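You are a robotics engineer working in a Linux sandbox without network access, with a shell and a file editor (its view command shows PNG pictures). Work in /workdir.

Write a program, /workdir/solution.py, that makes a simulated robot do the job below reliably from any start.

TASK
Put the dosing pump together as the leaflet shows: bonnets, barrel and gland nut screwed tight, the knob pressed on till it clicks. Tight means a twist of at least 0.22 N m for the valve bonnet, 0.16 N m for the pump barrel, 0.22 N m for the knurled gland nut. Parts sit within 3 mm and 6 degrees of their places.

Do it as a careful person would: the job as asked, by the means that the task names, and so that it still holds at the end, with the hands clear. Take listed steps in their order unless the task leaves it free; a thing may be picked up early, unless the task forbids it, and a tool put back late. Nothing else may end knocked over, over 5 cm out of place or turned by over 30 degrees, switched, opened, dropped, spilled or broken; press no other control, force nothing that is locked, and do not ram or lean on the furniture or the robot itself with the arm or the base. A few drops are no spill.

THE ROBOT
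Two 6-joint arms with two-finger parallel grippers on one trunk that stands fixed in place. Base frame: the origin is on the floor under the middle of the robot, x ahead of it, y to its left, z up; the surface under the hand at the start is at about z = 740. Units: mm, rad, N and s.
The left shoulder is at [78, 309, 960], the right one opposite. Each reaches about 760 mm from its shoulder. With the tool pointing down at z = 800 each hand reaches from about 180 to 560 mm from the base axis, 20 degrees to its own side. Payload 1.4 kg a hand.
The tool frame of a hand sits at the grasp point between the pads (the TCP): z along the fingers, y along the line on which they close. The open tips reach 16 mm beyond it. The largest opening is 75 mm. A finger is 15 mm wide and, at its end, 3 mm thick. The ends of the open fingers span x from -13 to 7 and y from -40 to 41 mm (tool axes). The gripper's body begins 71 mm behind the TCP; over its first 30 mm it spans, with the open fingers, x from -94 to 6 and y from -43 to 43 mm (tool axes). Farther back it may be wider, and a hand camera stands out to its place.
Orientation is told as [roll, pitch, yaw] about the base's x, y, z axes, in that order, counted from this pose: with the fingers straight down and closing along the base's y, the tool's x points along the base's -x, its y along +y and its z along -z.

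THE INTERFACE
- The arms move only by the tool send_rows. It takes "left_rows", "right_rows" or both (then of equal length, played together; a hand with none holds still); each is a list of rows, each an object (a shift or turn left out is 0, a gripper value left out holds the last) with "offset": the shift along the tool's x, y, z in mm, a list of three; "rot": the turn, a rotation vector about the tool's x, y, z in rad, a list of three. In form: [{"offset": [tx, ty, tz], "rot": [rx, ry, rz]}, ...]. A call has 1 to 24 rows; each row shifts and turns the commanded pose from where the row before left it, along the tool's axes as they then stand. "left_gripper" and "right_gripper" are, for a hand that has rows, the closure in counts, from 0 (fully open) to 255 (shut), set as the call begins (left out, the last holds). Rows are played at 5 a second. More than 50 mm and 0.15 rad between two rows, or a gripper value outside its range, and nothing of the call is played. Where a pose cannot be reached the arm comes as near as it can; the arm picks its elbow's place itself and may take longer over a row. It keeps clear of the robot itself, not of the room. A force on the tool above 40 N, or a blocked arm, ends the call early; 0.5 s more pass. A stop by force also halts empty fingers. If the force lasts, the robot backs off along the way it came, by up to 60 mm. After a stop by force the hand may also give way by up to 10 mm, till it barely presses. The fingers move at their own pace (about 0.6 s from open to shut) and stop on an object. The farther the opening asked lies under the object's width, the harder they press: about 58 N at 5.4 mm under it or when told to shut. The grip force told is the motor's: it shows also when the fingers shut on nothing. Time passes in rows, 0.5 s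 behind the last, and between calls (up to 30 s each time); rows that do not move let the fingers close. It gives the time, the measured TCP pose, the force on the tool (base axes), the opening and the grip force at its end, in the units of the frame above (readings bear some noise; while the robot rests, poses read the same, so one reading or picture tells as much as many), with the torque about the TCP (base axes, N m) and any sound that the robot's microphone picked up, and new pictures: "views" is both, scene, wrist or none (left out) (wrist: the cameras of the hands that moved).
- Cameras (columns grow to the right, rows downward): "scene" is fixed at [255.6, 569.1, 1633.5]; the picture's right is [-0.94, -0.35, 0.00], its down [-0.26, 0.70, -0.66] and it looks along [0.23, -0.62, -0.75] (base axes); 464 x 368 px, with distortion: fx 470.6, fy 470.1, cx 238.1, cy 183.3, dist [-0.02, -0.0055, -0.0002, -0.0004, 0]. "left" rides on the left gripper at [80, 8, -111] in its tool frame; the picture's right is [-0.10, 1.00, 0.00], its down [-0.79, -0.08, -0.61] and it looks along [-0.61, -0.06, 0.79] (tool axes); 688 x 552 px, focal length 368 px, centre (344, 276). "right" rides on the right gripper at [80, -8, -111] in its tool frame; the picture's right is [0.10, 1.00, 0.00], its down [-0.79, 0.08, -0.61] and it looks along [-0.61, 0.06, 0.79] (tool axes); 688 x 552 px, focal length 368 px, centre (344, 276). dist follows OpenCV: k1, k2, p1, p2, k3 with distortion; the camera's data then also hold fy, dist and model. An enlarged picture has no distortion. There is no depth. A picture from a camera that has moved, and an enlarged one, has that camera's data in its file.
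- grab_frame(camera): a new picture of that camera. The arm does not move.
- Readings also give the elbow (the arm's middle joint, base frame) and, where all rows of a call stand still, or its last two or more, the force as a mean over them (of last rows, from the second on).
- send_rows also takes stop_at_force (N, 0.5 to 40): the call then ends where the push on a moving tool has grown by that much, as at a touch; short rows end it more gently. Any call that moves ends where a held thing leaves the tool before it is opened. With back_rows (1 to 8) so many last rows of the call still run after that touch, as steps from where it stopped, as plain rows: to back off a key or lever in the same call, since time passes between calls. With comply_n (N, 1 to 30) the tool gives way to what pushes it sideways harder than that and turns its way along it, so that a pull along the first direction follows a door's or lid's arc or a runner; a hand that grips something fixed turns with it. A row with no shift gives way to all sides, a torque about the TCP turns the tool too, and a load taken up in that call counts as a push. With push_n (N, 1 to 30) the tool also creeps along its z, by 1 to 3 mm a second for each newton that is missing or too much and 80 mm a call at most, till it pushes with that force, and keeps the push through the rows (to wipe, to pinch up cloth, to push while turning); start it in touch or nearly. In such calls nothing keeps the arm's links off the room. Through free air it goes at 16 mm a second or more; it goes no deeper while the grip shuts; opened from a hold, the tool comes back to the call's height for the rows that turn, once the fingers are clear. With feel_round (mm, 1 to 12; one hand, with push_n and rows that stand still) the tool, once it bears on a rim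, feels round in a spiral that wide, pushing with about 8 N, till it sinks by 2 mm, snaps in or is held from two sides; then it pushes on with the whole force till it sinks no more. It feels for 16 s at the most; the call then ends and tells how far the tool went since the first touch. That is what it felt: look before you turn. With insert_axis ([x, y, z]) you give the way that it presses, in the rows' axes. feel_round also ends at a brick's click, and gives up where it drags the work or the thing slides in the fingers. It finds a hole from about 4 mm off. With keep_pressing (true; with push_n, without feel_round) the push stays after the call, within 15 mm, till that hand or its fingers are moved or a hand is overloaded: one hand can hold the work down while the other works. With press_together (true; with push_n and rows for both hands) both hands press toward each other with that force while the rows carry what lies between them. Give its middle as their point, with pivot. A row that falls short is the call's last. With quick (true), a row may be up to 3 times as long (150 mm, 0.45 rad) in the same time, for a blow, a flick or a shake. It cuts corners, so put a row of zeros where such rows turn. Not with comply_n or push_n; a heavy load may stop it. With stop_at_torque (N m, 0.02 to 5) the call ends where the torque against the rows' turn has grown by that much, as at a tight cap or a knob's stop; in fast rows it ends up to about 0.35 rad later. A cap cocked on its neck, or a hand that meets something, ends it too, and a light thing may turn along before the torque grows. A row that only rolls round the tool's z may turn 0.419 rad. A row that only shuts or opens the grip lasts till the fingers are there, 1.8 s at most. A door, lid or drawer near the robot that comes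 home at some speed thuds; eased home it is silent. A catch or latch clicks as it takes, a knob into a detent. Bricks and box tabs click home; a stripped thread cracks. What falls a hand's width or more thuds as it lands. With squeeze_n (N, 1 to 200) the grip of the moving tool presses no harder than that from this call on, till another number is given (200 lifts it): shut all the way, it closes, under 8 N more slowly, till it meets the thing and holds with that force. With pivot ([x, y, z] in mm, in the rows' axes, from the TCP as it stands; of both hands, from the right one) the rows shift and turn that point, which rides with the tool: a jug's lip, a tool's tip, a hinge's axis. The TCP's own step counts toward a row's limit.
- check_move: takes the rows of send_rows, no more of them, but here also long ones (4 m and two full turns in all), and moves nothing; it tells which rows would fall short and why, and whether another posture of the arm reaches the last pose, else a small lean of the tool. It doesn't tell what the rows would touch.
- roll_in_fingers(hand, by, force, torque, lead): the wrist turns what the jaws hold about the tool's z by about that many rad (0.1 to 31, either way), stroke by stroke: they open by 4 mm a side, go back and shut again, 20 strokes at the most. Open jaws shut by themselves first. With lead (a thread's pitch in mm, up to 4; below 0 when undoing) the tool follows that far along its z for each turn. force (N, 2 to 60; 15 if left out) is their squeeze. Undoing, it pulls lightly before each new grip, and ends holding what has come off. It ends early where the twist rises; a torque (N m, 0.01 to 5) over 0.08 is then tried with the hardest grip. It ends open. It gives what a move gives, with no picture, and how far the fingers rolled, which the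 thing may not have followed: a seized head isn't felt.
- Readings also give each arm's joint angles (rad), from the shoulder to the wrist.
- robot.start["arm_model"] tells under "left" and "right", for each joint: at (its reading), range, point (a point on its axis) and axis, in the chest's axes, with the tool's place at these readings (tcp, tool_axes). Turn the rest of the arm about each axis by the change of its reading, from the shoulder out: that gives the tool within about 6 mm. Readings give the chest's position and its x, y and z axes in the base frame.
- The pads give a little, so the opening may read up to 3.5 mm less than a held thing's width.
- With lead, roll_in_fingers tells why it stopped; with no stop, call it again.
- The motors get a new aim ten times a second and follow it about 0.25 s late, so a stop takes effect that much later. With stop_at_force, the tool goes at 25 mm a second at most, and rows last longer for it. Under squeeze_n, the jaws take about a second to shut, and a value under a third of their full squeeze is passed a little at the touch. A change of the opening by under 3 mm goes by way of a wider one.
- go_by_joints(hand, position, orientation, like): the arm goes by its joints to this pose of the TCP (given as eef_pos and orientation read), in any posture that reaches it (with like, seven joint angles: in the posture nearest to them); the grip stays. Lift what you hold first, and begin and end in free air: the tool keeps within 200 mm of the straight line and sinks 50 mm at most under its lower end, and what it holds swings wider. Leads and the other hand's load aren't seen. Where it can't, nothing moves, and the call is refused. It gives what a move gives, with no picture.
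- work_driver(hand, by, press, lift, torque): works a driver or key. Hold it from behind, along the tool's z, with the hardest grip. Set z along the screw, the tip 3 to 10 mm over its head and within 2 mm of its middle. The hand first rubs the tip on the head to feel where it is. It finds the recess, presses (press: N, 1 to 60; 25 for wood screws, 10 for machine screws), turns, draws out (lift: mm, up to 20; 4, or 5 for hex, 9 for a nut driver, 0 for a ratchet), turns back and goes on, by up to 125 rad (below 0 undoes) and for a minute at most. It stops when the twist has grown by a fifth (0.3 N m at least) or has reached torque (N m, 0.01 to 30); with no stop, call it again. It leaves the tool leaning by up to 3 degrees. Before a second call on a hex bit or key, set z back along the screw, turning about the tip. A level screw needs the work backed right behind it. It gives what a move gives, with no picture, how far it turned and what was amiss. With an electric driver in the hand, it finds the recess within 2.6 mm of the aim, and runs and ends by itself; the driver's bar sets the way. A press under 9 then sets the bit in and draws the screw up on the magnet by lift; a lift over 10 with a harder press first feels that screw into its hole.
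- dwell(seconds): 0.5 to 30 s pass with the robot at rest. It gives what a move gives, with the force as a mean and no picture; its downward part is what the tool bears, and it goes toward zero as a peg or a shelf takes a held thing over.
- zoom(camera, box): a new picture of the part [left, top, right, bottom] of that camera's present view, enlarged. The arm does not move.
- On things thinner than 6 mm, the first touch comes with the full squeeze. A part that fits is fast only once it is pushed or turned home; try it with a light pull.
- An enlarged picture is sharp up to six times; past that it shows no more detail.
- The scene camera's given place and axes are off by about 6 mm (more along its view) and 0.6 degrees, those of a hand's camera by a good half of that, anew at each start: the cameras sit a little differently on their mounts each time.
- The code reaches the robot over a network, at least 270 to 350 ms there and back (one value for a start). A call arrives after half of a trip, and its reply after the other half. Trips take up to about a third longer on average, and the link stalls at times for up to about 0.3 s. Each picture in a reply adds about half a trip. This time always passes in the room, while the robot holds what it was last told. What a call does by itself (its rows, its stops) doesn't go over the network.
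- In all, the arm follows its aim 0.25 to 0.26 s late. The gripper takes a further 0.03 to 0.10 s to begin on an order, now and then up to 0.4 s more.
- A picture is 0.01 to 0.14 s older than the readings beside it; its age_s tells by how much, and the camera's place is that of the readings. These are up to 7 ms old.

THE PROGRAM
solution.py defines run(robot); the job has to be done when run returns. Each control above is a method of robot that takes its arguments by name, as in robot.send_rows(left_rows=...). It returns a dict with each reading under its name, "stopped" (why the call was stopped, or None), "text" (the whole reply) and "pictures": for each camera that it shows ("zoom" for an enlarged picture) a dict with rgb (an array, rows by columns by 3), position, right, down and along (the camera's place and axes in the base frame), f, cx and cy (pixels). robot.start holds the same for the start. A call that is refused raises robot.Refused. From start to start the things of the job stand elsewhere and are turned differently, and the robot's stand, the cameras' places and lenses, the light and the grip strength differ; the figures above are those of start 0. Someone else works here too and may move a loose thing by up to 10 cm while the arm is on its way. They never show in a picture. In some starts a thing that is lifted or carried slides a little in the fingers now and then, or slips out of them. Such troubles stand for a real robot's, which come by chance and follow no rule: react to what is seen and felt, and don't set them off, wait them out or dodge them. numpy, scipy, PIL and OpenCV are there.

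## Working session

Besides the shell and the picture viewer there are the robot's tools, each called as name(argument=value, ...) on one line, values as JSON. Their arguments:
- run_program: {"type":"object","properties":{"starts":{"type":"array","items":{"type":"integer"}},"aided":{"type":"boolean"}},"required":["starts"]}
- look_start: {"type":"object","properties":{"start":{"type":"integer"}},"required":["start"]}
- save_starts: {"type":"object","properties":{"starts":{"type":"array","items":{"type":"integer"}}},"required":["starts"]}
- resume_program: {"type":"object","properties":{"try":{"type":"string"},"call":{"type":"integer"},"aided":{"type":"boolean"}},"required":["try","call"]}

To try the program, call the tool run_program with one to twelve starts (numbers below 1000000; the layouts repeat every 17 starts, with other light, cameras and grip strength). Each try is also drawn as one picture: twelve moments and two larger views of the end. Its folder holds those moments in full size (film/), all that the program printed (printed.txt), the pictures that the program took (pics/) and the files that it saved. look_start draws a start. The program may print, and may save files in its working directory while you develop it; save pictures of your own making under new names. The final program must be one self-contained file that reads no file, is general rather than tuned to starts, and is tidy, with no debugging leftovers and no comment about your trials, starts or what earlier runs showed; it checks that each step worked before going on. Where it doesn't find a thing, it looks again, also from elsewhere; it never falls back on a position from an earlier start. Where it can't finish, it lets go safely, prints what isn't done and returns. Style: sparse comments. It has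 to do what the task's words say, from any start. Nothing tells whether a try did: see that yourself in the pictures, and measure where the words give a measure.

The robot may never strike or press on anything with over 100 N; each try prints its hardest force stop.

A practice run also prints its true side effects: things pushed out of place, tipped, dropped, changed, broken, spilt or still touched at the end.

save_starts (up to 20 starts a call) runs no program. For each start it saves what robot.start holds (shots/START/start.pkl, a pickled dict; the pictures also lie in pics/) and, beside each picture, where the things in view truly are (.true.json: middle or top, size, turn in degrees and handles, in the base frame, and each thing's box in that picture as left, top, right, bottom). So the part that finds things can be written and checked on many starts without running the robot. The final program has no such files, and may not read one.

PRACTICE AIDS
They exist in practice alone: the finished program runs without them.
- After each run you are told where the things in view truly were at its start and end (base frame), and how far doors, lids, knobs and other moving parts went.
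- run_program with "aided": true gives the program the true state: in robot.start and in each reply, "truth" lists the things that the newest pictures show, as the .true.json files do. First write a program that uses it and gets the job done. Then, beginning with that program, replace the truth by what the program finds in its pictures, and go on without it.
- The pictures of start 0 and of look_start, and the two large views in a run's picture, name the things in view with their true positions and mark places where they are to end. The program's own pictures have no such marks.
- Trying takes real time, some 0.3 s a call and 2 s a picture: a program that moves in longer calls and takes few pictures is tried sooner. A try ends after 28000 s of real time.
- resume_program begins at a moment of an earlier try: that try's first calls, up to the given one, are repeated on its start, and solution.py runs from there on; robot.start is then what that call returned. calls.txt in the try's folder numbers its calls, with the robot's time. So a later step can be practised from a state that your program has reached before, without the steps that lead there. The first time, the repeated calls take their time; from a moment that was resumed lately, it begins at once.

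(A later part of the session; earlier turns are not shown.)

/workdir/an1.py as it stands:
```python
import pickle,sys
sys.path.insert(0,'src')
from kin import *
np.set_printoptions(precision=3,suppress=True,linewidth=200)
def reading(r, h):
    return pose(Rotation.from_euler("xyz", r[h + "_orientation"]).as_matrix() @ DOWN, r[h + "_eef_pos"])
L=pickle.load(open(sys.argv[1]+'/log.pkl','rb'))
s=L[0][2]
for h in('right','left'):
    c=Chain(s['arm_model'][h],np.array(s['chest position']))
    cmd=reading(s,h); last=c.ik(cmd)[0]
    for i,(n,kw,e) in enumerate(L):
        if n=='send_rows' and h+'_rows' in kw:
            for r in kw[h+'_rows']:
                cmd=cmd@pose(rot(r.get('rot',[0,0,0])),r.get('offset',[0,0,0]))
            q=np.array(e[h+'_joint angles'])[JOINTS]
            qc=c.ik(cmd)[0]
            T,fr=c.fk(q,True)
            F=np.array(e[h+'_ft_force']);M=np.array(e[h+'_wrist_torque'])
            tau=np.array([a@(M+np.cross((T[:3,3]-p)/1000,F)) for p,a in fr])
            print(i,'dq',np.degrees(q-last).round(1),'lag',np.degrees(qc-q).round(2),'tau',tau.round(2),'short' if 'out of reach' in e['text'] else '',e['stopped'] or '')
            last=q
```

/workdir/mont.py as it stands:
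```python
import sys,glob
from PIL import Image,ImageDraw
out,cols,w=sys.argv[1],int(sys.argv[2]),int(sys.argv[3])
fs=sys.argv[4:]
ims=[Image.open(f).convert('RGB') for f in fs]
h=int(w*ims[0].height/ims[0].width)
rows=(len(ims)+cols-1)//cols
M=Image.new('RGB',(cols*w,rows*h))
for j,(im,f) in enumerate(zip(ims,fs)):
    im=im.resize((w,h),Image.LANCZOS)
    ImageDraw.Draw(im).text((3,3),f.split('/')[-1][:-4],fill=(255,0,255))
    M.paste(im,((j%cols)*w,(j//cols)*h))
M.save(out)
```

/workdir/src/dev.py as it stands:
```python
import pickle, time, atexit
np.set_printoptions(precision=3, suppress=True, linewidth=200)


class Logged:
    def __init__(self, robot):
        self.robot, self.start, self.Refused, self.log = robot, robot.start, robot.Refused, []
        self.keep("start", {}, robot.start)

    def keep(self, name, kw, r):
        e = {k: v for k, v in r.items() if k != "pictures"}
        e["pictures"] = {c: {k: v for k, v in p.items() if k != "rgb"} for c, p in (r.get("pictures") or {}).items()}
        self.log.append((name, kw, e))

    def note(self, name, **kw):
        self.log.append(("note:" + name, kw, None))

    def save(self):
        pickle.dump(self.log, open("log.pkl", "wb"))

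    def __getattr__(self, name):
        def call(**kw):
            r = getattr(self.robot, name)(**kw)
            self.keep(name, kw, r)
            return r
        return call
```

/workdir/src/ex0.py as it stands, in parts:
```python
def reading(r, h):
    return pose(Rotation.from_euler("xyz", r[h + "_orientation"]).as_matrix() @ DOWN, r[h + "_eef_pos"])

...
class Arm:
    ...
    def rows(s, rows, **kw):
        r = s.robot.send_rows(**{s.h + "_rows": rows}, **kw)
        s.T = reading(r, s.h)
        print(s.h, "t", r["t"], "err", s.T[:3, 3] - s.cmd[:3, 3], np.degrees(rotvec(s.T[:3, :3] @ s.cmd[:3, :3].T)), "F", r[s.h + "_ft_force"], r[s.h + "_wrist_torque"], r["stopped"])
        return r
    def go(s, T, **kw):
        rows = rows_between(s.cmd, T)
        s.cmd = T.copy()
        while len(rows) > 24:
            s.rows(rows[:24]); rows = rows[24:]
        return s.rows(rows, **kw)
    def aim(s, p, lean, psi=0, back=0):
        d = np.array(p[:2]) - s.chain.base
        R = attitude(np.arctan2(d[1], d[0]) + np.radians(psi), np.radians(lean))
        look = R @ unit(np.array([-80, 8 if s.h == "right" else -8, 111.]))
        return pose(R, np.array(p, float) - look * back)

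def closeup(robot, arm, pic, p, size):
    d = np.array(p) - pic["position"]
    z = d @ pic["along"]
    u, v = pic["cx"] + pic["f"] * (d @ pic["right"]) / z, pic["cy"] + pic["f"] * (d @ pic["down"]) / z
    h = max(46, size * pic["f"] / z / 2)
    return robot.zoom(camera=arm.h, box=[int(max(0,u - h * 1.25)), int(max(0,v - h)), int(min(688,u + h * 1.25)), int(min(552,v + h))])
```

run_program(starts=[9,26,43], aided=true)

```text
start 9: the program ran to its end; ended at 180 s after 127 calls; force stops 0; side effects: none; picture: runs/004_start9/film.png
truly, at the start (base frame, mm): valve seat middle [375.0, 286.0, 748.0], turned 92.0 degrees; poppet middle [362.0, 175.0, 755.0], turned 103.0 degrees; valve spring middle [535.0, 148.0, 766.0], turned 13.0 degrees; valve seat middle [610.0, 293.0, 748.0], turned 155.0 degrees; poppet middle [676.0, 157.0, 755.0], turned -136.0 degrees; valve spring middle [432.0, 138.0, 748.0], turned -117.0 degrees; seal ring middle [354.0, 99.0, 744.0], turned 173.0 degrees; piston middle [341.0, -214.0, 792.0], turned 167.0 degrees; guide bush middle [581.0, -176.0, 748.0], turned -19.0 degrees; valve bonnet middle [602.0, 91.0, 775.0], turned -133.0 degrees; valve bonnet middle [633.0, -22.0, 775.0], turned 177.0 degrees; pump barrel middle [437.0, -311.0, 780.0], turned -96.0 degrees; knurled gland nut middle [483.0, -452.0, 752.0], turned 164.0 degrees; rod knob middle [378.0, -98.0, 751.0], turned 109.0 degrees
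truly, at the end (base frame, mm): valve seat middle [375.0, 286.0, 748.0], turned 92.0 degrees; poppet middle [362.0, 175.0, 755.0], turned 103.0 degrees; valve spring middle [535.0, 148.0, 766.0], turned 13.0 degrees; valve seat middle [610.0, 293.0, 748.0], turned 155.0 degrees; poppet middle [676.0, 157.0, 755.0], turned -136.0 degrees; valve spring middle [432.0, 138.0, 748.0], turned -117.0 degrees; seal ring middle [354.0, 99.0, 744.0], turned 173.0 degrees; piston middle [341.0, -214.0, 792.0], turned 167.0 degrees; guide bush middle [581.0, -176.0, 748.0], turned -19.0 degrees; valve bonnet middle [602.0, 91.0, 775.0], turned -133.0 degrees; valve bonnet middle [633.0, -22.0, 775.0], turned 177.0 degrees; pump barrel middle [437.0, -311.0, 780.0], turned -96.0 degrees; knurled gland nut middle [483.0, -452.0, 752.0], turned 164.0 degrees; rod knob middle [378.0, -98.0, 751.0], turned 109.0 degrees
 0, 'foot_top_z': [740.0, 845.0]}, {'name': 'guide bush', 'centre': [581.0, -176.0, 748.0], 'size': [38.0, 38.0, 15.0], 'yaw': -19.0, 'tilt': 0, 'foot_top_z': [740.0, 755.0]}, {'name': 'valve bonnet', 'centre': [602.0, 91.0, 775.0], 'size': [42.0, 42.0, 70.0], 'yaw': -133.0, 'tilt': 0, 'foot_top_z': [740.0, 809.0]}, {'name': 'valve bonnet', 'centre': [633.0, -22.0, 775.0], 'size': [42.0, 42.0, 70.0], 'yaw': 177.0, 'tilt': 0, 'foot_top_z': [740.0, 809.0]}, {'name': 'pump barrel', 'centre': [437.0, -311.0, 780.0], 'size': [51.0, 51.0, 80.0], 'yaw': -96.0, 'tilt': 0, 'foot_top_z': [740.0, 820.0]}, {'name': 'knurled gland nut', 'centre': [483.0, -452.0, 752.0], 'size': [51.0, 51.0, 25.0], 'yaw': 164.0, 'tilt': 0, 'foot_top_z': [740.0, 765.0]}, {'name': 'rod knob', 'centre': [378.0, -98.0, 751.0], 'size': [26.0, 26.0, 22.0], 'yaw': 109.0, 'tilt': 0, 'foot_top_z': [740.0, 762.0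]}], 'pictures': {}}
left t 136.0 err [-3.744  5.051 -0.038] [0.642 0.049 1.271] F [-1.4, 0.3, -0.5] [0.1, 0.01, 0.02] None
left t 138.6 err [-2.887  3.313 -7.132] [ 1.716  1.93  -2.991] F [2.0, -2.1, 0.4] [0.0, 0.0, 0.01] None
left t 141.4 err [ 4.544 -2.003  5.714] [-1.964 -1.28  -1.997] F [-2.1, 2.1, -0.6] [-0.02, 0.04, 0.0] None
left t 146.0 err [ 1.991 -3.298 -8.412] [ 0.668 -0.075  2.514] F [2.1, -1.9, 0.2] [0.0, -0.02, 0.0] None
left t 149.2 err [1.152 2.991 4.369] [-0.883 -0.613 -2.45 ] F [-0.8, 1.6, -1.0] [-0.02, -0.04, -0.04] None
left t 151.4 err [ -2.792   0.237 -18.117] [1.849 1.027 2.195] F [-1.4, 0.5, -1.1] [-0.02, -0.01, 0.02] None
left t 153.1 err [-3.32   3.988 -8.681] [2.653 1.486 2.008] F [1.9, -1.1, 0.1] [-0.01, 0.04, 0.04] None
left t 156.5 err [-2.297 -0.597  1.788] [-0.729  0.36  -2.985] F [-1.9, 1.7, -0.4] [0.01, -0.06, -0.02] None
left t 160.3 err [ 1.359 -1.993  4.032] [ 0.085 -1.283  2.899] F [-2.8, 1.1, -0.4] [-0.02, 0.0, 0.05] None
left t 163.3 err [-1.457  3.107 -0.973] [-0.161  0.502 -2.97 ] F [-1.3, 1.7, -0.3] [-0.02, -0.03, -0.03] None
left t 166.3 err [ 3.689 -2.22   3.974] [ 0.124 -2.111  2.681] F [-1.5, 2.1, -0.8] [-0.01, -0.02, -0.01] None
left t 168.0 err [-3.405  5.893 -8.429] [2.179 1.606 0.734] F [2.4, -2.2, 0.1] [0.03, 0.02, -0.01] None
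left t 171.7 err [0.83  1.723 6.048] [-1.136 -0.585 -1.514] F [-2.2, 3.3, -0.6] [0.01, -0.01, 0.01] None
left t 175.8 err [-1.444 -2.286  4.585] [-0.416 -0.617  0.931] F [1.0, -0.9, 1.3] [-0.01, 0.01, 0.03] None
left t 179.4 err [ 2.9  0.4 -0.7] [ 1.213 -0.671  0.795] F [-1.6, -0.1, -0.8] [-0.08, -0.04, 0.06] None

start 26: the program ran to its end; ended at 180 s after 127 calls; force stops 0; side effects: none; picture: runs/004_start26/film.png
truly, at the start (base frame, mm): valve seat middle [375.0, 286.0, 748.0], turned 92.0 degrees; poppet middle [362.0, 175.0, 755.0], turned 103.0 degrees; valve spring middle [535.0, 148.0, 766.0], turned 13.0 degrees; valve seat middle [610.0, 293.0, 748.0], turned 155.0 degrees; poppet middle [676.0, 157.0, 755.0], turned -136.0 degrees; valve spring middle [432.0, 138.0, 748.0], turned -117.0 degrees; seal ring middle [354.0, 99.0, 744.0], turned 173.0 degrees; piston middle [341.0, -214.0, 792.0], turned 167.0 degrees; guide bush middle [581.0, -176.0, 748.0], turned -19.0 degrees; valve bonnet middle [602.0, 91.0, 775.0], turned -133.0 degrees; valve bonnet middle [633.0, -22.0, 775.0], turned 177.0 degrees; pump barrel middle [437.0, -311.0, 780.0], turned -96.0 degrees; knurled gland nut middle [483.0, -452.0, 752.0], turned 164.0 degrees; rod knob middle [378.0, -98.0, 751.0], turned 109.0 degrees
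truly, at the end (base frame, mm): valve seat middle [375.0, 286.0, 748.0], turned 92.0 degrees; poppet middle [362.0, 175.0, 755.0], turned 103.0 degrees; valve spring middle [535.0, 148.0, 766.0], turned 13.0 degrees; valve seat middle [610.0, 293.0, 748.0], turned 155.0 degrees; poppet middle [676.0, 157.0, 755.0], turned -136.0 degrees; valve spring middle [432.0, 138.0, 748.0], turned -117.0 degrees; seal ring middle [354.0, 99.0, 744.0], turned 173.0 degrees; piston middle [341.0, -214.0, 792.0], turned 167.0 degrees; guide bush middle [581.0, -176.0, 748.0], turned -19.0 degrees; valve bonnet middle [602.0, 91.0, 775.0], turned -133.0 degrees; valve bonnet middle [633.0, -22.0, 775.0], turned 177.0 degrees; pump barrel middle [437.0, -311.0, 780.0], turned -96.0 degrees; knurled gland nut middle [483.0, -452.0, 752.0], turned 164.0 degrees; rod knob middle [378.0, -98.0, 751.0], turned 109.0 degrees
: 0, 'foot_top_z': [740.0, 845.0]}, {'name': 'guide bush', 'centre': [581.0, -176.0, 748.0], 'size': [38.0, 38.0, 15.0], 'yaw': -19.0, 'tilt': 0, 'foot_top_z': [740.0, 755.0]}, {'name': 'valve bonnet', 'centre': [602.0, 91.0, 775.0], 'size': [42.0, 42.0, 70.0], 'yaw': -133.0, 'tilt': 0, 'foot_top_z': [740.0, 809.0]}, {'name': 'valve bonnet', 'centre': [633.0, -22.0, 775.0], 'size': [42.0, 42.0, 70.0], 'yaw': 177.0, 'tilt': 0, 'foot_top_z': [740.0, 809.0]}, {'name': 'pump barrel', 'centre': [437.0, -311.0, 780.0], 'size': [51.0, 51.0, 80.0], 'yaw': -96.0, 'tilt': 0, 'foot_top_z': [740.0, 820.0]}, {'name': 'knurled gland nut', 'centre': [483.0, -452.0, 752.0], 'size': [51.0, 51.0, 25.0], 'yaw': 164.0, 'tilt': 0, 'foot_top_z': [740.0, 765.0]}, {'name': 'rod knob', 'centre': [378.0, -98.0, 751.0], 'size': [26.0, 26.0, 22.0], 'yaw': 109.0, 'tilt': 0, 'foot_top_z': [740.0,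 762.0]}], 'pictures': {}}
left t 136.5 err [-7.391  9.926  2.162] [1.149 0.945 3.03 ] F [-1.2, 0.9, -0.6] [0.02, 0.04, -0.01] None
left t 139.2 err [-2.508  4.757 -5.932] [ 1.578  1.855 -3.066] F [0.7, -1.0, 0.5] [0.04, 0.02, 0.0] None
left t 142.0 err [ 6.461 -2.743  7.014] [-2.114 -1.355 -2.015] F [-1.4, 2.4, -0.1] [-0.02, 0.01, -0.01] None
left t 146.7 err [ 3.839 -2.302 -8.412] [0.649 0.031 1.712] F [2.0, -1.9, -0.2] [-0.01, -0.03, 0.07] None
left t 149.9 err [0.935 2.756 4.269] [-0.861 -0.561 -2.313] F [-2.2, 2.6, -0.4] [0.01, -0.05, -0.01] None
left t 152.1 err [ -3.226  -0.494 -17.317] [1.807 1.065 2.21 ] F [0.6, 0.2, -1.7] [0.01, 0.01, -0.01] None
left t 153.9 err [-3.963  4.557 -7.281] [2.577 1.576 2.237] F [2.1, -1.2, 0.5] [-0.01, -0.01, 0.0] None
left t 157.3 err [-3.686  0.343  2.788] [-0.625  0.384 -2.979] F [-1.4, 2.4, -0.5] [-0.03, -0.02, -0.02] None
left t 161.1 err [ 0.111 -1.612  2.832] [ 0.035 -1.187  3.001] F [-0.9, 0.8, -1.3] [-0.01, 0.0, 0.01] None
left t 164.3 err [-1.768  1.06   0.527] [-0.402  0.079 -3.   ] F [-1.6, 1.8, -0.6] [0.01, -0.01, -0.05] None
left t 167.4 err [ 4.145 -2.044  3.974] [-0.096 -1.99   2.769] F [-2.2, 1.1, 0.0] [0.01, -0.02, 0.04] None
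left t 169.0 err [ -9.548  13.171 -14.329] [3.967 3.836 1.051] F [1.5, -1.5, -0.7] [0.02, 0.01, 0.0] None
left t 172.7 err [1.339 1.276 5.148] [-1.263 -0.783 -2.605] F [-2.5, 2.3, -0.6] [0.02, -0.03, 0.03] None
left t 176.7 err [-2.579 -2.995  9.185] [-0.972 -0.911  2.335] F [-0.1, -0.1, 1.8] [-0.01, 0.02, 0.0] None
left t 179.8 err [ 7.  -1.7 -2.6] [ 0.646 -1.339 -2.57 ] F [1.3, 0.2, 1.8] [-0.01, -0.05, 0.05] None

start 43: the program ran to its end; ended at 177 s after 138 calls; force stops 0; side effects: none; picture: runs/004_start43/film.png
truly, at the start (base frame, mm): valve seat middle [375.0, 286.0, 748.0], turned 92.0 degrees; poppet middle [362.0, 175.0, 755.0], turned 103.0 degrees; valve spring middle [535.0, 148.0, 766.0], turned 13.0 degrees; valve seat middle [610.0, 293.0, 748.0], turned 155.0 degrees; poppet middle [676.0, 157.0, 755.0], turned -136.0 degrees; valve spring middle [432.0, 137.0, 748.0], turned -117.0 degrees; seal ring middle [354.0, 99.0, 744.0], turned 173.0 degrees; piston middle [341.0, -214.0, 792.0], turned 167.0 degrees; guide bush middle [581.0, -177.0, 748.0], turned -19.0 degrees; valve bonnet middle [602.0, 91.0, 775.0], turned -133.0 degrees; valve bonnet middle [633.0, -22.0, 775.0], turned 177.0 degrees; pump barrel middle [437.0, -311.0, 780.0], turned -96.0 degrees; knurled gland nut middle [482.0, -452.0, 752.0], turned 164.0 degrees; rod knob middle [378.0, -98.0, 751.0], turned 109.0 degrees
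truly, at the end (base frame, mm): poppet middle [362.0, 175.0, 755.0], turned 103.0 degrees; valve spring middle [535.0, 148.0, 766.0], turned 13.0 degrees; valve seat middle [610.0, 293.0, 748.0], turned 155.0 degrees; poppet middle [676.0, 157.0, 755.0], turned -136.0 degrees; valve spring middle [432.0, 137.0, 748.0], turned -117.0 degrees; seal ring middle [354.0, 99.0, 744.0], turned 173.0 degrees; piston middle [341.0, -214.0, 792.0], turned 167.0 degrees; guide bush middle [581.0, -177.0, 748.0], turned -19.0 degrees; valve bonnet middle [602.0, 91.0, 775.0], turned -133.0 degrees; valve bonnet middle [633.0, -22.0, 775.0], turned 177.0 degrees; pump barrel middle [437.0, -311.0, 780.0], turned -96.0 degrees; knurled gland nut middle [482.0, -452.0, 752.0], turned 164.0 degrees; rod knob middle [378.0, -98.0, 751.0], turned 109.0 degrees
 0.01, 0.03] None
left hand would fall short: row 7, 8, 9, 10, 11 (row 7: the arm would meet the other arm; short by 8.0 mm and 0.07 rad; no clear posture reaches the last pose from here; it does with the tool turned by [-0.506, -0.14, -0.07] rad about the base axes)
left hand would fall short: row 3 (row 3: the arm would meet the other arm; short by 3.0 mm and 0.035 rad; no clear posture reaches the last pose from here; it does with the tool turned by [-0.105, -0.244, 0.0] rad about the base axes)
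left hand would fall short: row 4, 5, 6, 7 (row 4: the arm would meet the other arm; short by 6.0 mm and 0.035 rad; no clear posture reaches the last pose from here; it does with the tool turned by [-0.506, 0.14, -0.07] rad about the base axes)
left t 161.1 err [  0.109 -10.51    4.297] [-2.619 -0.965  1.141] F [-1.1, 1.8, -0.4] [0.0, 0.02, 0.03] None
left t 163.5 err [0.582 1.754 4.593] [ 1.262 -0.951  2.128] F [-4.4, 0.0, -0.8] [-0.02, -0.05, 0.02] None
left hand would fall short: row 10, 11, 12, 13 (row 10: the arm would meet the other arm; short by 14.0 mm and 0.122 rad; no clear posture reaches the last pose from here; it does with the tool turned by [-0.506, 0.105, -0.035] rad about the base axes)
left t 166.6 err [-2.429  0.235 -7.172] [ 0.026  2.139 -3.013] F [2.4, -2.4, -0.7] [0.06, -0.02, 0.01] None
left hand would fall short: row 5, 6, 7, 8, 9 (row 5: the arm would meet the other arm; short by 16.0 mm and 0.105 rad; no clear posture reaches the last pose from here; it does with the tool turned by [-0.489, 0.0, -0.192] rad about the base axes)
left t 169.3 err [ 2.62  -1.484  3.628] [ 0.089 -2.067  1.803] F [-0.9, 0.3, 0.1] [-0.01, 0.01, 0.05] None
left t 171.1 err [ -6.551   2.24  -12.229] [1.6   2.847 0.612] F [2.8, -1.4, -0.7] [-0.01, 0.07, 0.01] None
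left hand would fall short: row 8, 9, 10, 11, 12, 13 (row 8: the arm would meet the other arm; short by 5.0 mm and 0.035 rad; no clear posture reaches the last pose from here; it does with the tool turned by [-0.506, -0.122, -0.052] rad about the base axes)
left hand would fall short: row 9, 10, 11 (row 9: the arm would meet the other arm; short by 14.0 mm and 0.122 rad; no clear posture reaches the last pose from here; it does with the tool turned by [-0.262, 0.017, -0.035] rad about the base axes)
left t 173.6 err [ 5.434 -2.508  8.476] [-2.536 -1.908  1.601] F [-2.8, 1.0, 1.0] [0.0, 0.0, 0.03] None
left t 177.1 err [ 4.9 -5.3 -0.8] [-1.093 -0.209 -1.893] F [0.5, -0.7, 1.6] [-0.03, -0.02, 0.01] None
```

```bash
cd /workdir; ls runs; python3 an1.py runs/004_start9 | cut -c1-150 | head -90
```

```text
002_start9
003_start9
004_start26
004_start43
004_start9
2 dq [ 65.5  32.9 -26.4  -9.1   6.2  74.2] lag [ 0.08  2.33 -2.94  2.29  1.05  1.8 ] tau [ 0.27  0.32  0.62  0.46 -0.06 -0.04]  
4 dq [-17.5 -12.2  21.6 -20.6 -11.7 -91.1] lag [-0.19 -1.63  0.8  -0.63 -1.14 -2.73] tau [-0.03 -0.25 -0.87 -0.62  0.01 -0.05]  
6 dq [ -6.5   3.4 -11.6  18.7 -10.2 -15.4] lag [-0.31  1.15 -1.27  1.1  -0.94 -0.94] tau [ 0.28  0.47  1.15  0.82 -0.09  0.16]  
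8 dq [ 15.5   8.6 -10.   -0.2  17.9  18.6] lag [ 0.38  1.76 -2.05  1.69  2.2   2.19] tau [ 0.14  0.65  0.93  0.55 -0.08  0.04]  
10 dq [ 3.3 -5.8  6.3 -0.9 -4.2 66.8] lag [ 0.16 -1.78  1.09 -1.   -0.72  2.41] tau [-0.18 -0.36 -0.84 -0.6   0.08  0.04]  
12 dq [ 6.3  2.4 -4.7  2.   6.1 35.9] lag [ 0.41  1.01 -1.2   0.9   1.04  2.71] tau [-0.1   0.61  0.91  0.55  0.07 -0.11]  
14 dq [ -9.1   7.3  -6.1   1.4  -6.4 -24.3] lag [-0.17  1.41 -1.78  1.21 -1.38 -2.54] tau [ 0.25  0.27  0.75  0.62 -0.08 -0.03]  
16 dq [  2.2 -11.   12.3  -1.9   1.7 -22.9] lag [ 0.28 -1.18  0.75 -1.1   0.78 -2.1 ] tau [-0.01 -0.29 -0.63 -0.44 -0.03  0.04]  
18 dq [-2.9  4.7 -4.8 -0.8 -4.3 -7.9] lag [ 0.21  1.14 -1.28 -0.49 -1.51 -1.13] tau [-0.1   0.56  0.95  0.63  0.05 -0.02]  
20 dq [  0.6  -6.8   3.    4.9   7.9 -17.3] lag [ 0.45 -1.49  1.12  0.22  0.94 -1.24] tau [ 0.03 -0.17 -0.89 -0.83 -0.    0.01]  
22 dq [ 3.9 -1.8  5.8 -7.4 -4.6 40.7] lag [ 0.33 -1.5   1.37 -1.56 -0.83  2.37] tau [ 0.17 -0.49 -0.91 -0.52 -0.12  0.07]  
24 dq [ -7.4  16.6 -24.1   8.3   6.5 -77.3] lag [ 0.02  1.35 -1.12  0.03  0.76 -2.47] tau [-0.05  0.11  0.64  0.66 -0.03  0.09]  
26 dq [  4.5 -12.2  14.9   1.4  -8.5  59.5] lag [ 0.35 -1.78  1.52 -1.24 -0.93  2.63] tau [-0.3  -0.28 -0.78 -0.59  0.17 -0.02]  
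28 dq [ -7.9  11.9 -14.5   6.2  -1.  -50.8] lag [-0.16  1.36 -1.73  1.01 -0.18 -1.8 ] tau [ 0.37  0.74  1.08  0.72 -0.18  0.14]  
29 dq [  6.1 -19.8  39.3 -33.2   2.9  35.4] lag [ 0.56 -1.95  1.67 -2.61  1.25  2.71] tau [-0.24  0.06 -0.41 -0.4   0.1  -0.04]  
31 dq [ 0.  -0.3  0.4 -1.8  0.7  2.2] lag [ 0.66 -1.41  1.02 -0.27  0.76  0.88] tau [-0.31 -0.13 -0.54 -0.39  0.11 -0.06]  
32 dq [0.2 0.  0.1 0.  0.2 0.4] lag [ 0.53 -1.16  0.66  0.23  0.73  0.88] tau [ 0.07 -0.23 -0.95 -0.71  0.01 -0.03]  
33 dq [0.1 0.  0.  0.1 0.2 0.5] lag [ 0.52 -0.91  0.41  0.61  0.76  0.82] tau [-0.08 -0.07 -0.52 -0.44  0.05 -0.08]  
34 dq [0.  0.  0.  0.5 0.2 0.2] lag [ 0.62 -0.66  0.16  0.6   0.73  0.99] tau [-0.17  0.09 -0.18 -0.22  0.06 -0.03]  
35 dq [0.2 0.  0.  0.4 0.2 0.6] lag [ 0.54 -0.41 -0.09  0.69  0.76  0.82] tau [ 0.3   0.29 -0.06 -0.26 -0.13 -0.03]  
36 dq [ 0.   0.  -0.1  0.5  0.1  0.3] lag [ 0.64 -0.16 -0.23  0.74  0.84  0.93] tau [-0.57  0.14  0.09  0.    0.27 -0.1 ]  
37 dq [0.2 0.  0.  0.7 0.2 0.5] lag [ 0.51  0.09 -0.48  0.49  0.87  0.82] tau [ 0.3   0.15  0.33  0.21 -0.17  0.  ]  
38 dq [ 0.2  0.1 -0.1  0.8  0.6  0.4] lag [ 0.44  0.23 -0.67  0.19  0.44  0.82] tau [ 0.03  0.49  1.    0.59 -0.   -0.05]  
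39 dq [ 0.1  0.  -0.1  0.2  0.2  0.5] lag [ 0.43  0.48 -0.81  0.52  0.47  0.7 ] tau [-0.28  0.52  0.77  0.35  0.11 -0.1 ]  
40 dq [ 0.   0.  -0.2  0.5  0.1  0.3] lag [ 0.53  0.73 -0.83  0.5   0.55  0.82] tau [-0.05  0.28  0.49  0.25  0.05 -0.02]  
41 dq [0.2 0.  0.  0.4 0.1 0.4] lag [ 0.46  0.98 -1.08  0.6   0.64  0.81] tau [-0.17  0.58  1.05  0.58  0.07 -0.02]  
42 dq [ 0.   0.  -0.2  0.5  0.2  0.4] lag [ 0.56  1.23 -1.16  0.59  0.67  0.81] tau [ 0.19  0.14  1.06  0.87 -0.14  0.05]  
43 dq [ 0.   0.2 -0.2  0.4  0.   0.2] lag [ 0.66  1.31 -1.18  0.68  0.87  0.98] tau [-0.05 -0.03  0.53  0.5   0.05 -0.05]  
44 dq [ 0.2  0.2 -0.2  0.5  0.4  0.6] lag [ 0.53  1.33 -1.26  0.73  0.66  0.81] tau [-0.12  0.3   0.58  0.34  0.08 -0.04]  
45 dq [ 0.1  0.3 -0.1  0.4  0.4  0.6] lag [ 0.51  1.29 -1.39  0.82  0.46  0.58] tau [ 0.15  0.62  1.01  0.51 -0.06 -0.03]  
46 dq [ 0.1  0.3 -0.3  0.4  0.1  0.3] lag [ 0.55  1.25 -1.36  0.92  0.55  0.69] tau [-0.16  0.61  1.22  0.72  0.05 -0.09]  
47 dq [ 0.1  0.2 -0.2  0.1  0.   0.1] lag [ 0.34  0.77 -0.88  0.31  0.35  0.18] tau [-0.22  0.32  0.75  0.46  0.09 -0.01]  
48 dq [ 0.   0.   0.   0.   0.  -0.1] lag [ 0.24  0.52 -0.63 -0.19  0.15 -0.11] tau [ 0.13  0.2   0.75  0.58 -0.09  0.05]  
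49 dq [-0.1  0.   0.  -0.1 -0.1  0. ] lag [ 0.25  0.27 -0.38 -0.58  0.06 -0.51] tau [-0.16  0.14  0.35  0.25  0.09 -0.  ]  
50 dq [ 0.   0.   0.  -0.5  0.  -0.4] lag [ 0.15  0.02 -0.13 -0.62 -0.14 -0.5 ] tau [ 0.02  0.25  0.23  0.07 -0.02  0.01]  
51 dq [ 0.   0.   0.  -0.5 -0.1 -0.4] lag [ 0.05 -0.23  0.12 -0.6  -0.22 -0.5 ] tau [-0.02  0.15 -0.11 -0.18 -0.02  0.03]  
52 dq [-0.2  0.   0.  -0.3 -0.1 -0.5] lag [ 0.13 -0.48  0.37 -0.82 -0.36 -0.39] tau [ 0.15  0.27 -0.1  -0.24 -0.04  0.03]  
53 dq [ 0.1  0.   0.  -0.2 -0.1 -0.2] lag [-0.09 -0.73  0.62 -1.09 -0.45 -0.62] tau [ 0.08 -0.03 -0.21 -0.17 -0.01  0.03]  
54 dq [-0.1 -0.1  0.  -0.8 -0.3 -0.6] lag [-0.07 -0.86  0.87 -0.78 -0.36 -0.39] tau [ 0.28 -0.2  -0.74 -0.52 -0.14  0.05]  
55 dq [ 0.   0.   0.2 -0.3  0.  -0.1] lag [-0.17 -1.11  0.89 -1.   -0.56 -0.67] tau [-0.17 -0.08 -0.8  -0.65  0.07 -0.01]  
56 dq [-0.1  0.   0.4 -0.6 -0.3 -0.7] lag [-0.16 -1.36  0.74 -0.87 -0.42 -0.38] tau [-0.03 -0.35 -1.11 -0.77  0.07 -0.01]  
57 dq [ 0.  -0.2  0.2 -0.5 -0.3 -0.3] lag [-0.26 -1.44  0.82 -0.91 -0.33 -0.5 ] tau [-0.04 -0.47 -0.95 -0.58  0.02  0.07]  
58 dq [ 0.  -0.4  0.4 -0.6  0.  -0.3] lag [-0.36 -1.29  0.67 -0.78 -0.53 -0.61] tau [ 0.05 -0.45 -0.94 -0.54 -0.02  0.02]  
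59 dq [-0.2 -0.1  0.1 -0.4 -0.2 -0.5] lag [-0.29 -1.42  0.81 -0.88 -0.56 -0.5 ] tau [ 0.15 -0.13 -0.84 -0.66 -0.06  0.06]  
60 dq [-0.2 -0.3  0.2 -0.5 -0.3 -0.3] lag [-0.16 -1.39  0.83 -0.86 -0.47 -0.61] tau [-0.16 -0.38 -0.92 -0.58  0.08  0.02]  
61 dq [-0.2 -0.4  0.4 -0.7 -0.3 -0.4] lag [-0.09 -1.24  0.68 -0.67 -0.33 -0.61] tau [ 0.21 -0.04 -0.55 -0.44 -0.09  0.06]  
62 dq [ 0.   0.   0.1 -0.3 -0.1 -0.4] lag [-0.19 -1.49  0.87 -0.89 -0.47 -0.61] tau [ 0.15 -0.33 -0.72 -0.44 -0.06  0.05]  
63 dq [-0.2 -0.4  0.3 -0.5 -0.3 -0.5] lag [-0.06 -1.34  0.78 -0.87 -0.33 -0.49] tau [ 0.07  0.04 -0.45 -0.4  -0.02  0.08]  
64 dq [ 0.  -0.1  0.  -0.3  0.  -0.2] lag [-0.16 -1.47  1.03 -1.09 -0.53 -0.72] tau [ 0.06 -0.01 -0.27 -0.23 -0.01 -0.01]  
65 dq [-0.1 -0.3  0.3 -0.6 -0.4 -0.6] lag [-0.14 -1.43  0.93 -1.01 -0.33 -0.49] tau [-0.04 -0.05 -0.61 -0.51  0.01  0.02]  
66 dq [ 0.  -0.3  0.4 -0.7 -0.1 -0.4] lag [-0.24 -1.34  0.78 -0.77 -0.47 -0.49] tau [-0.17 -0.16 -0.73 -0.55  0.06  0.02]  
67 dq [ 0.  -0.1  0.1 -0.2  0.1  0. ] lag [-0.14 -1.03  0.42 -0.1  -0.33 -0.09] tau [-0.08 -0.1  -0.37 -0.24  0.02  0.07]  
68 dq [0. 0. 0. 0. 0. 0.] lag [-0.04 -0.78  0.17  0.4  -0.13  0.31] tau [ 0.04  0.22 -0.03 -0.18 -0.03  0.01]  
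69 dq [ 0.   0.  -0.1  0.4  0.1  0. ] lag [ 0.06 -0.53  0.03  0.5  -0.04  0.71] tau [ 0.14  0.02  0.08  0.06 -0.05  0.01]  
70 dq [0.1 0.  0.  0.6 0.  0.4] lag [ 0.04 -0.28 -0.22  0.43  0.16  0.71] tau [ 0.16  0.12  0.46  0.34 -0.05  0.  ]  
71 dq [0.  0.  0.  0.  0.  0.5] lag [ 0.14 -0.03 -0.47  0.93  0.36  0.6 ] tau [ 0.1   0.16  0.28  0.13 -0.02 -0.  ]  
72 dq [0.1 0.  0.  0.7 0.1 0.4] lag [ 0.13  0.22 -0.72  0.68  0.44  0.59] tau [-0.18  0.11  0.16  0.09  0.06 -0.04]  
73 dq [0.  0.  0.  0.5 0.2 0.2] lag [ 0.23  0.47 -0.97  0.73  0.47  0.82] tau [ 0.04  0.29  0.54  0.31 -0.04 -0.  ]  
74 dq [ 0.1  0.1 -0.1  0.5  0.2  0.5] lag [ 0.21  0.66 -1.16  0.71  0.44  0.71] tau [-0.03  0.54  0.87  0.45  0.01 -0.03]  
75 dq [0.  0.  0.  0.3 0.2 0.5] lag [ 0.31  0.91 -1.41  0.92  0.47  0.59] tau [-0.26 -0.01  0.28  0.23  0.12 -0.05]  
76 dq [0.  0.  0.  0.4 0.2 0.4] lag [ 0.41  1.16 -1.66  1.02  0.44  0.59] tau [-0.39  0.15  0.72  0.57  0.16 -0.03]  
77 dq [ 0.1  0.3 -0.7  0.6  0.2  0.3] lag [ 0.46  1.07 -1.23  0.89  0.47  0.7 ] tau [ 0.37  0.4   0.82  0.45 -0.21  0.05]  
78 dq [ 0.   0.1 -0.2  0.6  0.2  0.2] lag [ 0.56  1.26 -1.25  0.82  0.44  0.93] tau [-0.36  0.36  0.92  0.59  0.14 -0.05]  
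79 dq [ 0.2  0.4 -0.5  0.6  0.1  0.4] lag [ 0.43  1.11 -0.98  0.69  0.52  0.93] tau [-0.21  0.12  0.49  0.36  0.06  0.  ]  
80 dq [ 0.2  0.3 -0.1  0.4  0.2  0.5] lag [ 0.36  1.01 -1.17  0.79  0.55  0.82] tau [-0.02  0.23  0.76  0.51  0.01 -0.04]  
81 dq [ 0.   0.3 -0.5  0.7  0.2  0.4] lag [ 0.46  0.98 -0.91  0.6   0.58  0.81] tau [-0.18  0.15  0.62  0.45  0.06 -0.04]  
82 dq [ 0.1  0.2 -0.3  0.6  0.1  0.3] lag [ 0.44  1.06 -0.87  0.53  0.67  0.93] tau [ 0.01  0.38  0.95  0.58 -0.05 -0.02]  
83 dq [ 0.   0.3 -0.2  0.6  0.1  0.3] lag [ 0.54  0.96 -0.89  0.4   0.75  0.98] tau [ 0.23  0.21  0.76  0.53 -0.16  0.07]  
84 dq [ 0.   0.  -0.1  0.4  0.1  0.4] lag [ 0.64  1.21 -1.03  0.5   0.84  0.98] tau [-0.15  0.14  0.59  0.43  0.07 -0.03]  
85 dq [ 0.3  0.3 -0.1  0.3  0.5  0.5] lag [ 0.45  1.18 -1.22  0.71  0.58  0.92] tau [ 0.05 -0.02  0.6   0.54 -0.06  0.  ]  
86 dq [ 0.   0.4 -0.6  0.7  0.1  0.4] lag [ 0.55  1.02 -0.84  0.52  0.66  0.92] tau [ 0.19  0.31  0.72  0.43 -0.12 -0.03]  
91 dq [-46.8 -14.1   5.9   1.6  -1.3  -3.5] lag [-0.26 -0.34 -0.88  0.51 -0.93 -0.69] tau [-0.35  0.16 -0.02 -0.14  0.12  0.03]  
92 dq [ -0.5  10.6  15.3 -25.1  -0.6  -0.5] lag [ 0.25  1.14  0.7  -3.35 -0.3  -0.17] tau [ 0.11 -0.21 -0.35 -0.16 -0.03  0.01]  
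93 dq [  0.1   8.6   2.8 -13.8   0.1   0. ] lag [ 0.14  4.27  0.98 -4.35 -0.41 -0.17] tau [ 0.36 -1.07 -0.3   0.15 -0.16  0.06]  stopped in row 2 (rig
94 dq [0.  0.  0.  0.1 0.  0. ] lag [ 0.14  4.27  0.98 -4.47 -0.41 -0.17] tau [ 0.07 -0.52 -0.01  0.2  -0.03  0.02]  
95 dq [0. 0. 0. 0. 0. 0.] lag [ 0.14  4.27  0.98 -4.47 -0.41 -0.17] tau [ 0.04 -0.    0.4   0.28 -0.04  0.01]  
96 dq [  0.  -10.4  -3.2  12.9   0.    0. ] lag [ 0.14  2.98  1.1  -2.55 -0.41 -0.17] tau [ 0.15  0.33  0.36  0.11 -0.1   0.04]  
97 dq [  0.   -9.2 -18.4  27.5   0.    0.1] lag [ 0.14  0.06  2.61 -1.09 -0.41 -0.29] tau [ 0.17  0.21  0.11 -0.05 -0.13  0.03]  
100 dq [ 0.2  0.4  0.4  0.  -0.1  0. ] lag [-0.03 -0.34  2.21 -1.09 -0.3  -0.29] tau [ 0.25  0.04 -0.1  -0.13 -0.12  0.01]  
101 dq [-11.2  -4.4  -1.   21.2  -0.6 -26.1] lag [-0.46 -1.69 -0.32  1.9   0.42 -2.75] tau [ 0.    0.35  0.45  0.07 -0.11  0.05]  
103 dq [ 72.4  24.6 -16.1 -19.5  -6.3  16.1] lag [ 0.01  0.93 -1.43  0.17 -0.74 -1.06] tau [ 0.2   0.33  0.57  0.39 -0.01  0.06]  
105 dq [ 12.7  -7.3  18.6 -21.    8.5  46.5] lag [ 0.39 -1.76  1.27 -1.99  1.47  2.93] tau [-0.06 -0.4  -1.07 -0.71  0.02  0.06]  
107 dq [  1.   26.1 -46.4  28.8   7.6  46.9] lag [ 0.37  1.87 -2.4   3.3   0.77  2.41] tau [ 0.12  0.51  0.92  0.75 -0.07 -0.12]  
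109 dq [ -17.    -8.8   13.7   -3.5  -15.8 -118.8] lag [-0.49 -1.52  0.4   1.   -1.11 -2.9 ] tau [ 0.28 -0.29 -0.82 -0.7  -0.08 -0.08]  
111 dq [ 9.   2.5 -4.   2.6  4.4 63.3] lag [ 0.4   1.43 -1.51  1.09  0.71  2.82] tau [-0.25  0.49  0.64  0.35  0.13 -0.09]  
113 dq [ -3.6  -0.1  -0.5   5.1  -1.1 -21.2] lag [-0.4  -1.81 -1.23  1.25 -1.16 -2.37] tau [ 0.17  0.51  0.6   0.3  -0.08  0.04]  
115 dq [ -4.2  -5.5   8.2  -5.5  -5.7 -11.1] lag [-0.29 -1.68  0.72 -1.37 -1.79 -2.13] tau [-0.1  -0.14 -0.59 -0.51 -0.01  0.02]  
117 dq [ 24.7  -2.2   8.  -13.8  24.8  80.8] lag [ 0.16  1.05 -1.31  1.66  1.49  3.01] tau [ 0.31  0.34  0.82  0.59 -0.06 -0.11]  
119 dq [-27.5  -2.2   2.8   0.8 -28.6 -95.6] lag [-0.45  1.03 -0.85  1.53 -1.42 -3.13] tau [ 0.17  0.38  0.99  0.72 -0.08  0.13]  
121 dq [15.8  0.3  1.1 -4.1 16.5 63.1] lag [ 0.36  0.49 -1.06  0.79  1.36  3.1 ] tau [-0.06  0.26  0.7   0.49  0.04 -0.09]  
```

```bash
cd /workdir; python3 - <<'EOF'
import pickle,numpy as np
for run in ('9','26'):
  L=pickle.load(open(f'runs/004_start{run}/log.pkl','rb'))
  i0=[i for i,l in enumerate(L) if l[0]=='note:touch'][0]
  for i,(n,kw,e) in list(enumerate(L))[i0-3:i0+11]:
    if e: print(i,n,{k:(v if 'rows' not in k else (len(v),np.round(np.sum([r['offset'] for r in v],0),1).tolist())) for k,v in kw.items()},e['t'],e['right_eef_pos'],e['right_orientation'],e['right_ft_force'],e['right_gripper_width'],e['stopped'])
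print(L[i0+3][2]['text'].split('\n')[:2], L[1][2]['text'])
print(L[i0+9][2]['text'][-500:])
EOF
python3 mont.py v/a.png 4 400 $(ls runs/004_start26/pics/*right.png | head -9 | tail -8) $(ls runs/004_start26/pics/*left.png | tail -4)
```

```text
87 dwell {'seconds': 3} 106.5 [370.9, -125.9, 869.6] [-0.03, -0.134, 0.44] [-1.3, -1.1, 0.8] 75.0 None
88 dwell {'seconds': 3} 110.3 [370.9, -125.5, 869.5] [-0.03, -0.136, 0.44] [-1.7, -1.3, -0.4] 75.0 None
89 dwell {'seconds': 3} 114.1 [371.1, -125.2, 869.6] [-0.03, -0.136, 0.44] [-1.8, -2.3, 0.3] 75.0 None
91 send_rows {'right_rows': (8, [11.0, -271.2, -55.8])} 116.6 [377.4, -399.7, 924.3] [-0.012, -0.25, -0.31] [0.3, -1.0, -0.6] 75.0 None
92 send_rows {'right_rows': (4, [33.6, 0.0, 125.6]), 'right_gripper': 255} 118.2 [373.7, -400.0, 807.9] [-0.004, -0.235, -0.311] [0.8, 0.1, 0.4] 0.0 None
93 send_rows {'right_rows': (2, [18.1, 0.0, 67.6]), 'stop_at_force': 5} 121.9 [383.9, -403.1, 754.9] [-0.005, -0.276, -0.309] [-0.7, 1.4, 4.0] 0.0 stopped in row 2 (right hand): the force on the tool changed by as much as was asked; the commanded pose now lies on the row's line, as far along as the tool got
94 send_rows {'right_rows': (3, [0, 0, 0])} 123.3 [383.9, -403.1, 755.0] [-0.005, -0.276, -0.309] [-0.8, 0.5, 2.3] 0.0 None
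95 send_rows {'right_rows': (3, [0, 0, 0])} 124.8 [383.9, -403.1, 755.0] [-0.005, -0.276, -0.309] [-1.2, 0.5, 0.8] 0.0 None
96 send_rows {'right_rows': (2, [-18.1, 0.0, -67.6])} 126.1 [383.7, -403.0, 819.7] [-0.005, -0.29, -0.308] [-0.3, 0.6, -0.9] 0.0 None
97 send_rows {'right_rows': (4, [-33.6, 0.0, -125.6])} 127.8 [387.3, -403.9, 942.1] [-0.005, -0.29, -0.311] [0.4, 0.4, -0.7] 0.0 None
99 go_by_joints {'hand': 'right', 'position': [385.0, -400.0, 930.0], 'orientation': [-2.7755575615628914e-17, -0.26179938779914935, -0.3026001455425549]} 128.9 [384.7, -401.7, 940.2] [-0.006, -0.274, -0.307] [-0.7, 0.4, 1.0] 0.0 None
100 send_rows {'right_rows': (3, [0, 0, 0]), 'right_gripper': 0} 130.8 [385.7, -402.1, 938.3] [-0.003, -0.276, -0.307] [0.7, 0.5, -0.2] 74.9 None
87 dwell {'seconds': 3} 107.6 [369.7, -126.3, 868.5] [-0.03, -0.134, 0.443] [-2.6, -1.4, -0.5] 75.1 None
88 dwell {'seconds': 3} 111.4 [369.9, -125.9, 868.7] [-0.03, -0.134, 0.443] [-1.2, -2.5, -0.5] 75.1 None
89 dwell {'seconds': 3} 115.2 [370.3, -125.6, 869.0] [-0.03, -0.134, 0.443] [-1.5, -0.4, -0.9] 75.1 None
91 send_rows {'right_rows': (8, [10.9, -271.1, -55.7])} 117.7 [378.6, -400.2, 924.4] [-0.012, -0.267, -0.314] [-0.4, -0.5, -0.5] 75.1 None
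92 send_rows {'right_rows': (4, [33.6, 0.0, 125.6]), 'right_gripper': 255} 119.3 [374.2, -399.7, 808.3] [-0.005, -0.239, -0.305] [0.4, -0.3, 1.5] 0.1 None
93 send_rows {'right_rows': (2, [18.1, 0.0, 67.6]), 'stop_at_force': 5} 123.0 [383.0, -403.0, 755.0] [-0.007, -0.276, -0.306] [-0.8, 1.0, 5.5] 0.1 stopped in row 2 (right hand): the force on the tool changed by as much as was asked; the commanded pose now lies on the row's line, as far along as the tool got
94 send_rows {'right_rows': (3, [0, 0, 0])} 124.5 [383.0, -403.0, 755.1] [-0.007, -0.276, -0.306] [-0.6, 0.7, 1.5] 0.1 None
95 send_rows {'right_rows': (3, [0, 0, 0])} 125.9 [383.0, -403.0, 755.1] [-0.007, -0.276, -0.306] [-0.6, 1.3, 2.2] 0.1 None
96 send_rows {'right_rows': (2, [-18.1, 0.0, -67.6])} 127.2 [389.1, -404.0, 819.8] [-0.007, -0.305, -0.304] [-0.6, 0.9, -0.1] 0.1 None
97 send_rows {'right_rows': (4, [-33.6, 0.0, -125.6])} 128.9 [389.3, -403.8, 948.1] [-0.005, -0.295, -0.305] [0.3, 0.1, -0.8] 0.1 None
99 go_by_joints {'hand': 'right', 'position': [385.0, -400.0, 930.0], 'orientation': [0.0, -0.26179938779914935, -0.30306290568971184]} 129.9 [383.0, -401.2, 939.9] [-0.005, -0.267, -0.304] [0.2, -0.3, 0.8] 0.1 None
100 send_rows {'right_rows': (3, [0, 0, 0]), 'right_gripper': 0} 131.8 [385.6, -402.3, 938.2] [-0.005, -0.274, -0.306] [-0.3, -0.1, 0.4] 75.0 None
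['t: 123.0', 'left_eef_pos: [293.8, 154.6, 1011.0]'] every row is in reach
nt angles: [0.476, 0.159, 0.0, 1.529, 1.447, 1.559, 0.469]
left_elbow: [114.1, 272.9, 1220.4]
right_eef_pos: [383.0, -401.2, 939.9]
right_orientation: [-0.005, -0.267, -0.304]
right_ft_force: [0.2, -0.3, 0.8]
right_wrist_torque: [-0.02, 0.0, 0.04]
right_gripper_width: 0.1
right_finger_force: 33.0
right_joint angles: [-0.3, 0.183, 0.0, 1.773, 0.918, 1.578, 0.003]
right_elbow: [125.8, -319.2, 1217.7]
chest position: [0.2, -0.0, 960.0]
chest axes: [[1.0, 0.0, 0.0], [0.0, 1.0, 0.0], [0.0, 0.0, 1.0]]
```

View /workdir/v/a.png

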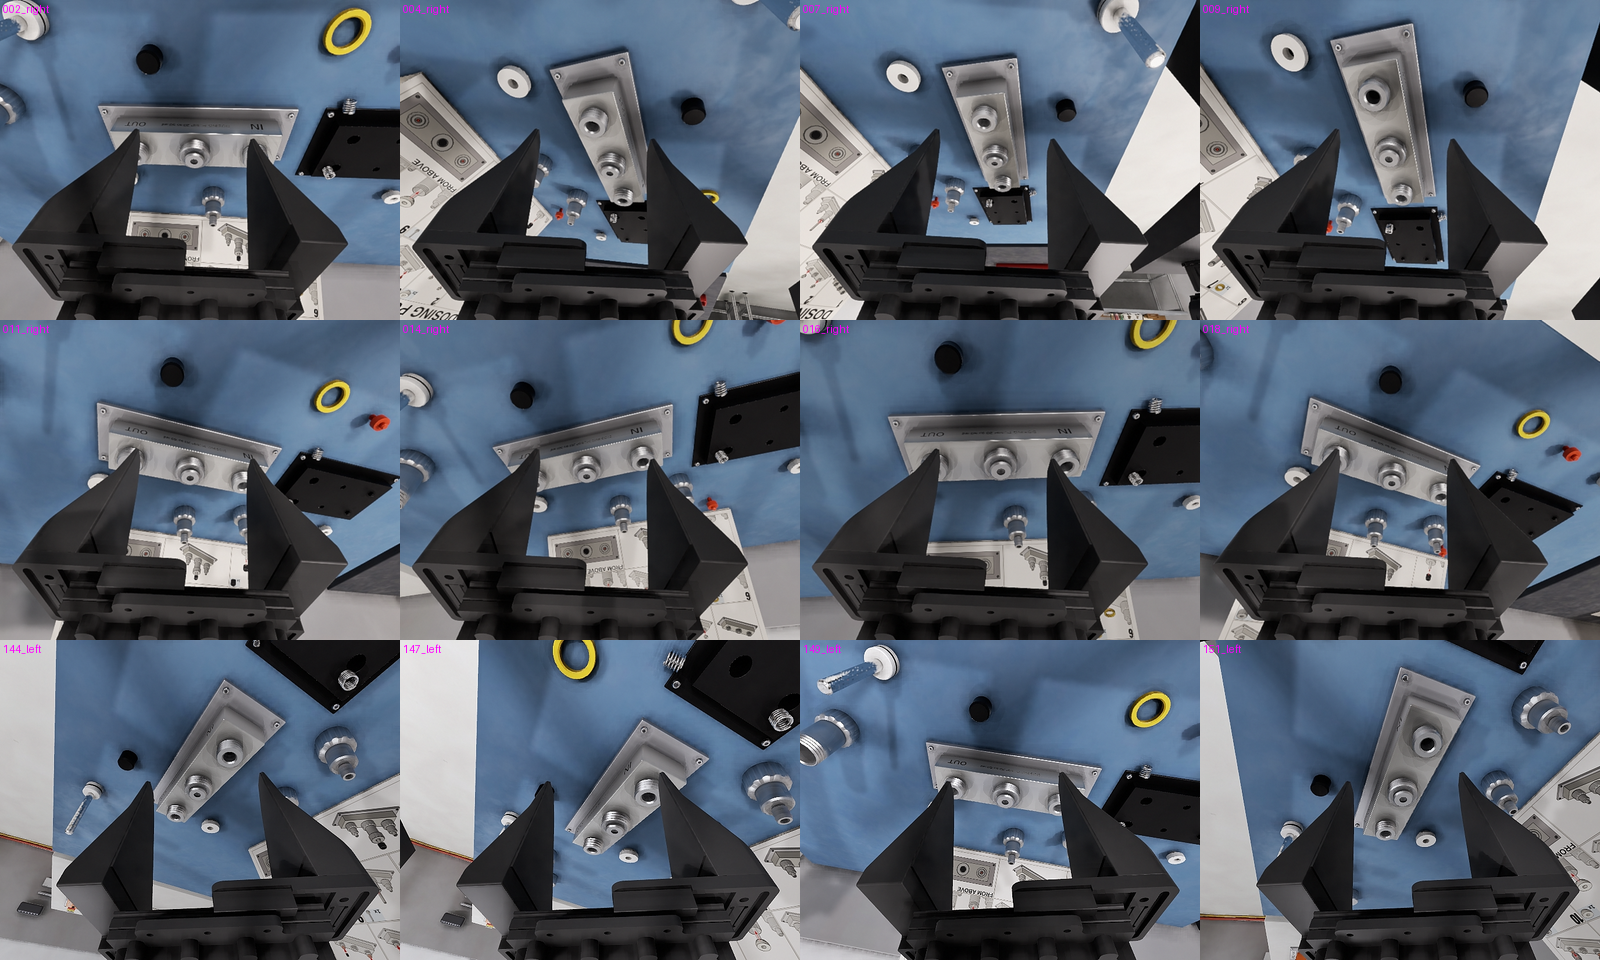

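```bash
cd /workdir
sed -i 's/^        print(s.h, "t", r\["t"\].*$/        if r["stopped"] or "out of reach" in r["text"]: print(s.h, r["t"], r["stopped"], "short" * ("out of reach" in r["text"]))/' src/ex0.py
cat > ex3.py <<'EOF'
def run(robot):
    robot = Logged(robot)
    try:
        L, R = Arm(robot, "left"), Arm(robot, "right")
        for arm, name, p, size, psi, lean, back in [(R,"bush",(581,-176,748),50,0,42,80),(R,"nut",(483,-452,752),65,-30,35,70),(R,"barrel",(437,-311,780),100,-60,30,90),(R,"port",(485,-130,790),50,0,35,50),(R,"mid",(485,-55,795),55,0,35,50),(R,"knob",(378,-98,751),50,35,28,60),
                                   (L,"seat",(610,293,748),40,30,40,130),(L,"poppet",(676,157,755),45,-15,40,130),(L,"bonnet",(602,91,775),90,-10,40,100),(L,"ring",(354,99,744),50,-30,25,60),(L,"plate",(480,230,758),240,0,0,170)]:
            T = arm.aim(p, lean, psi, back)
            T[2,3] += 28
            U = T.copy(); U[2,3] = 920
            V = arm.cmd.copy(); V[2,3] = 920
            arm.go(V); arm.go(U); arm.go(T)
            r = arm.rows([{}]*3, views="wrist")
            closeup(robot, arm, r["pictures"][arm.h], p, size+25)
            if name=="knob":
                arm.go(U); arm.go(reading(robot.start, arm.h))
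    finally:
        robot.save()
EOF
cat src/kin.py src/dev.py src/ex0.py ex3.py > solution.py
```

```text
(no output)
```

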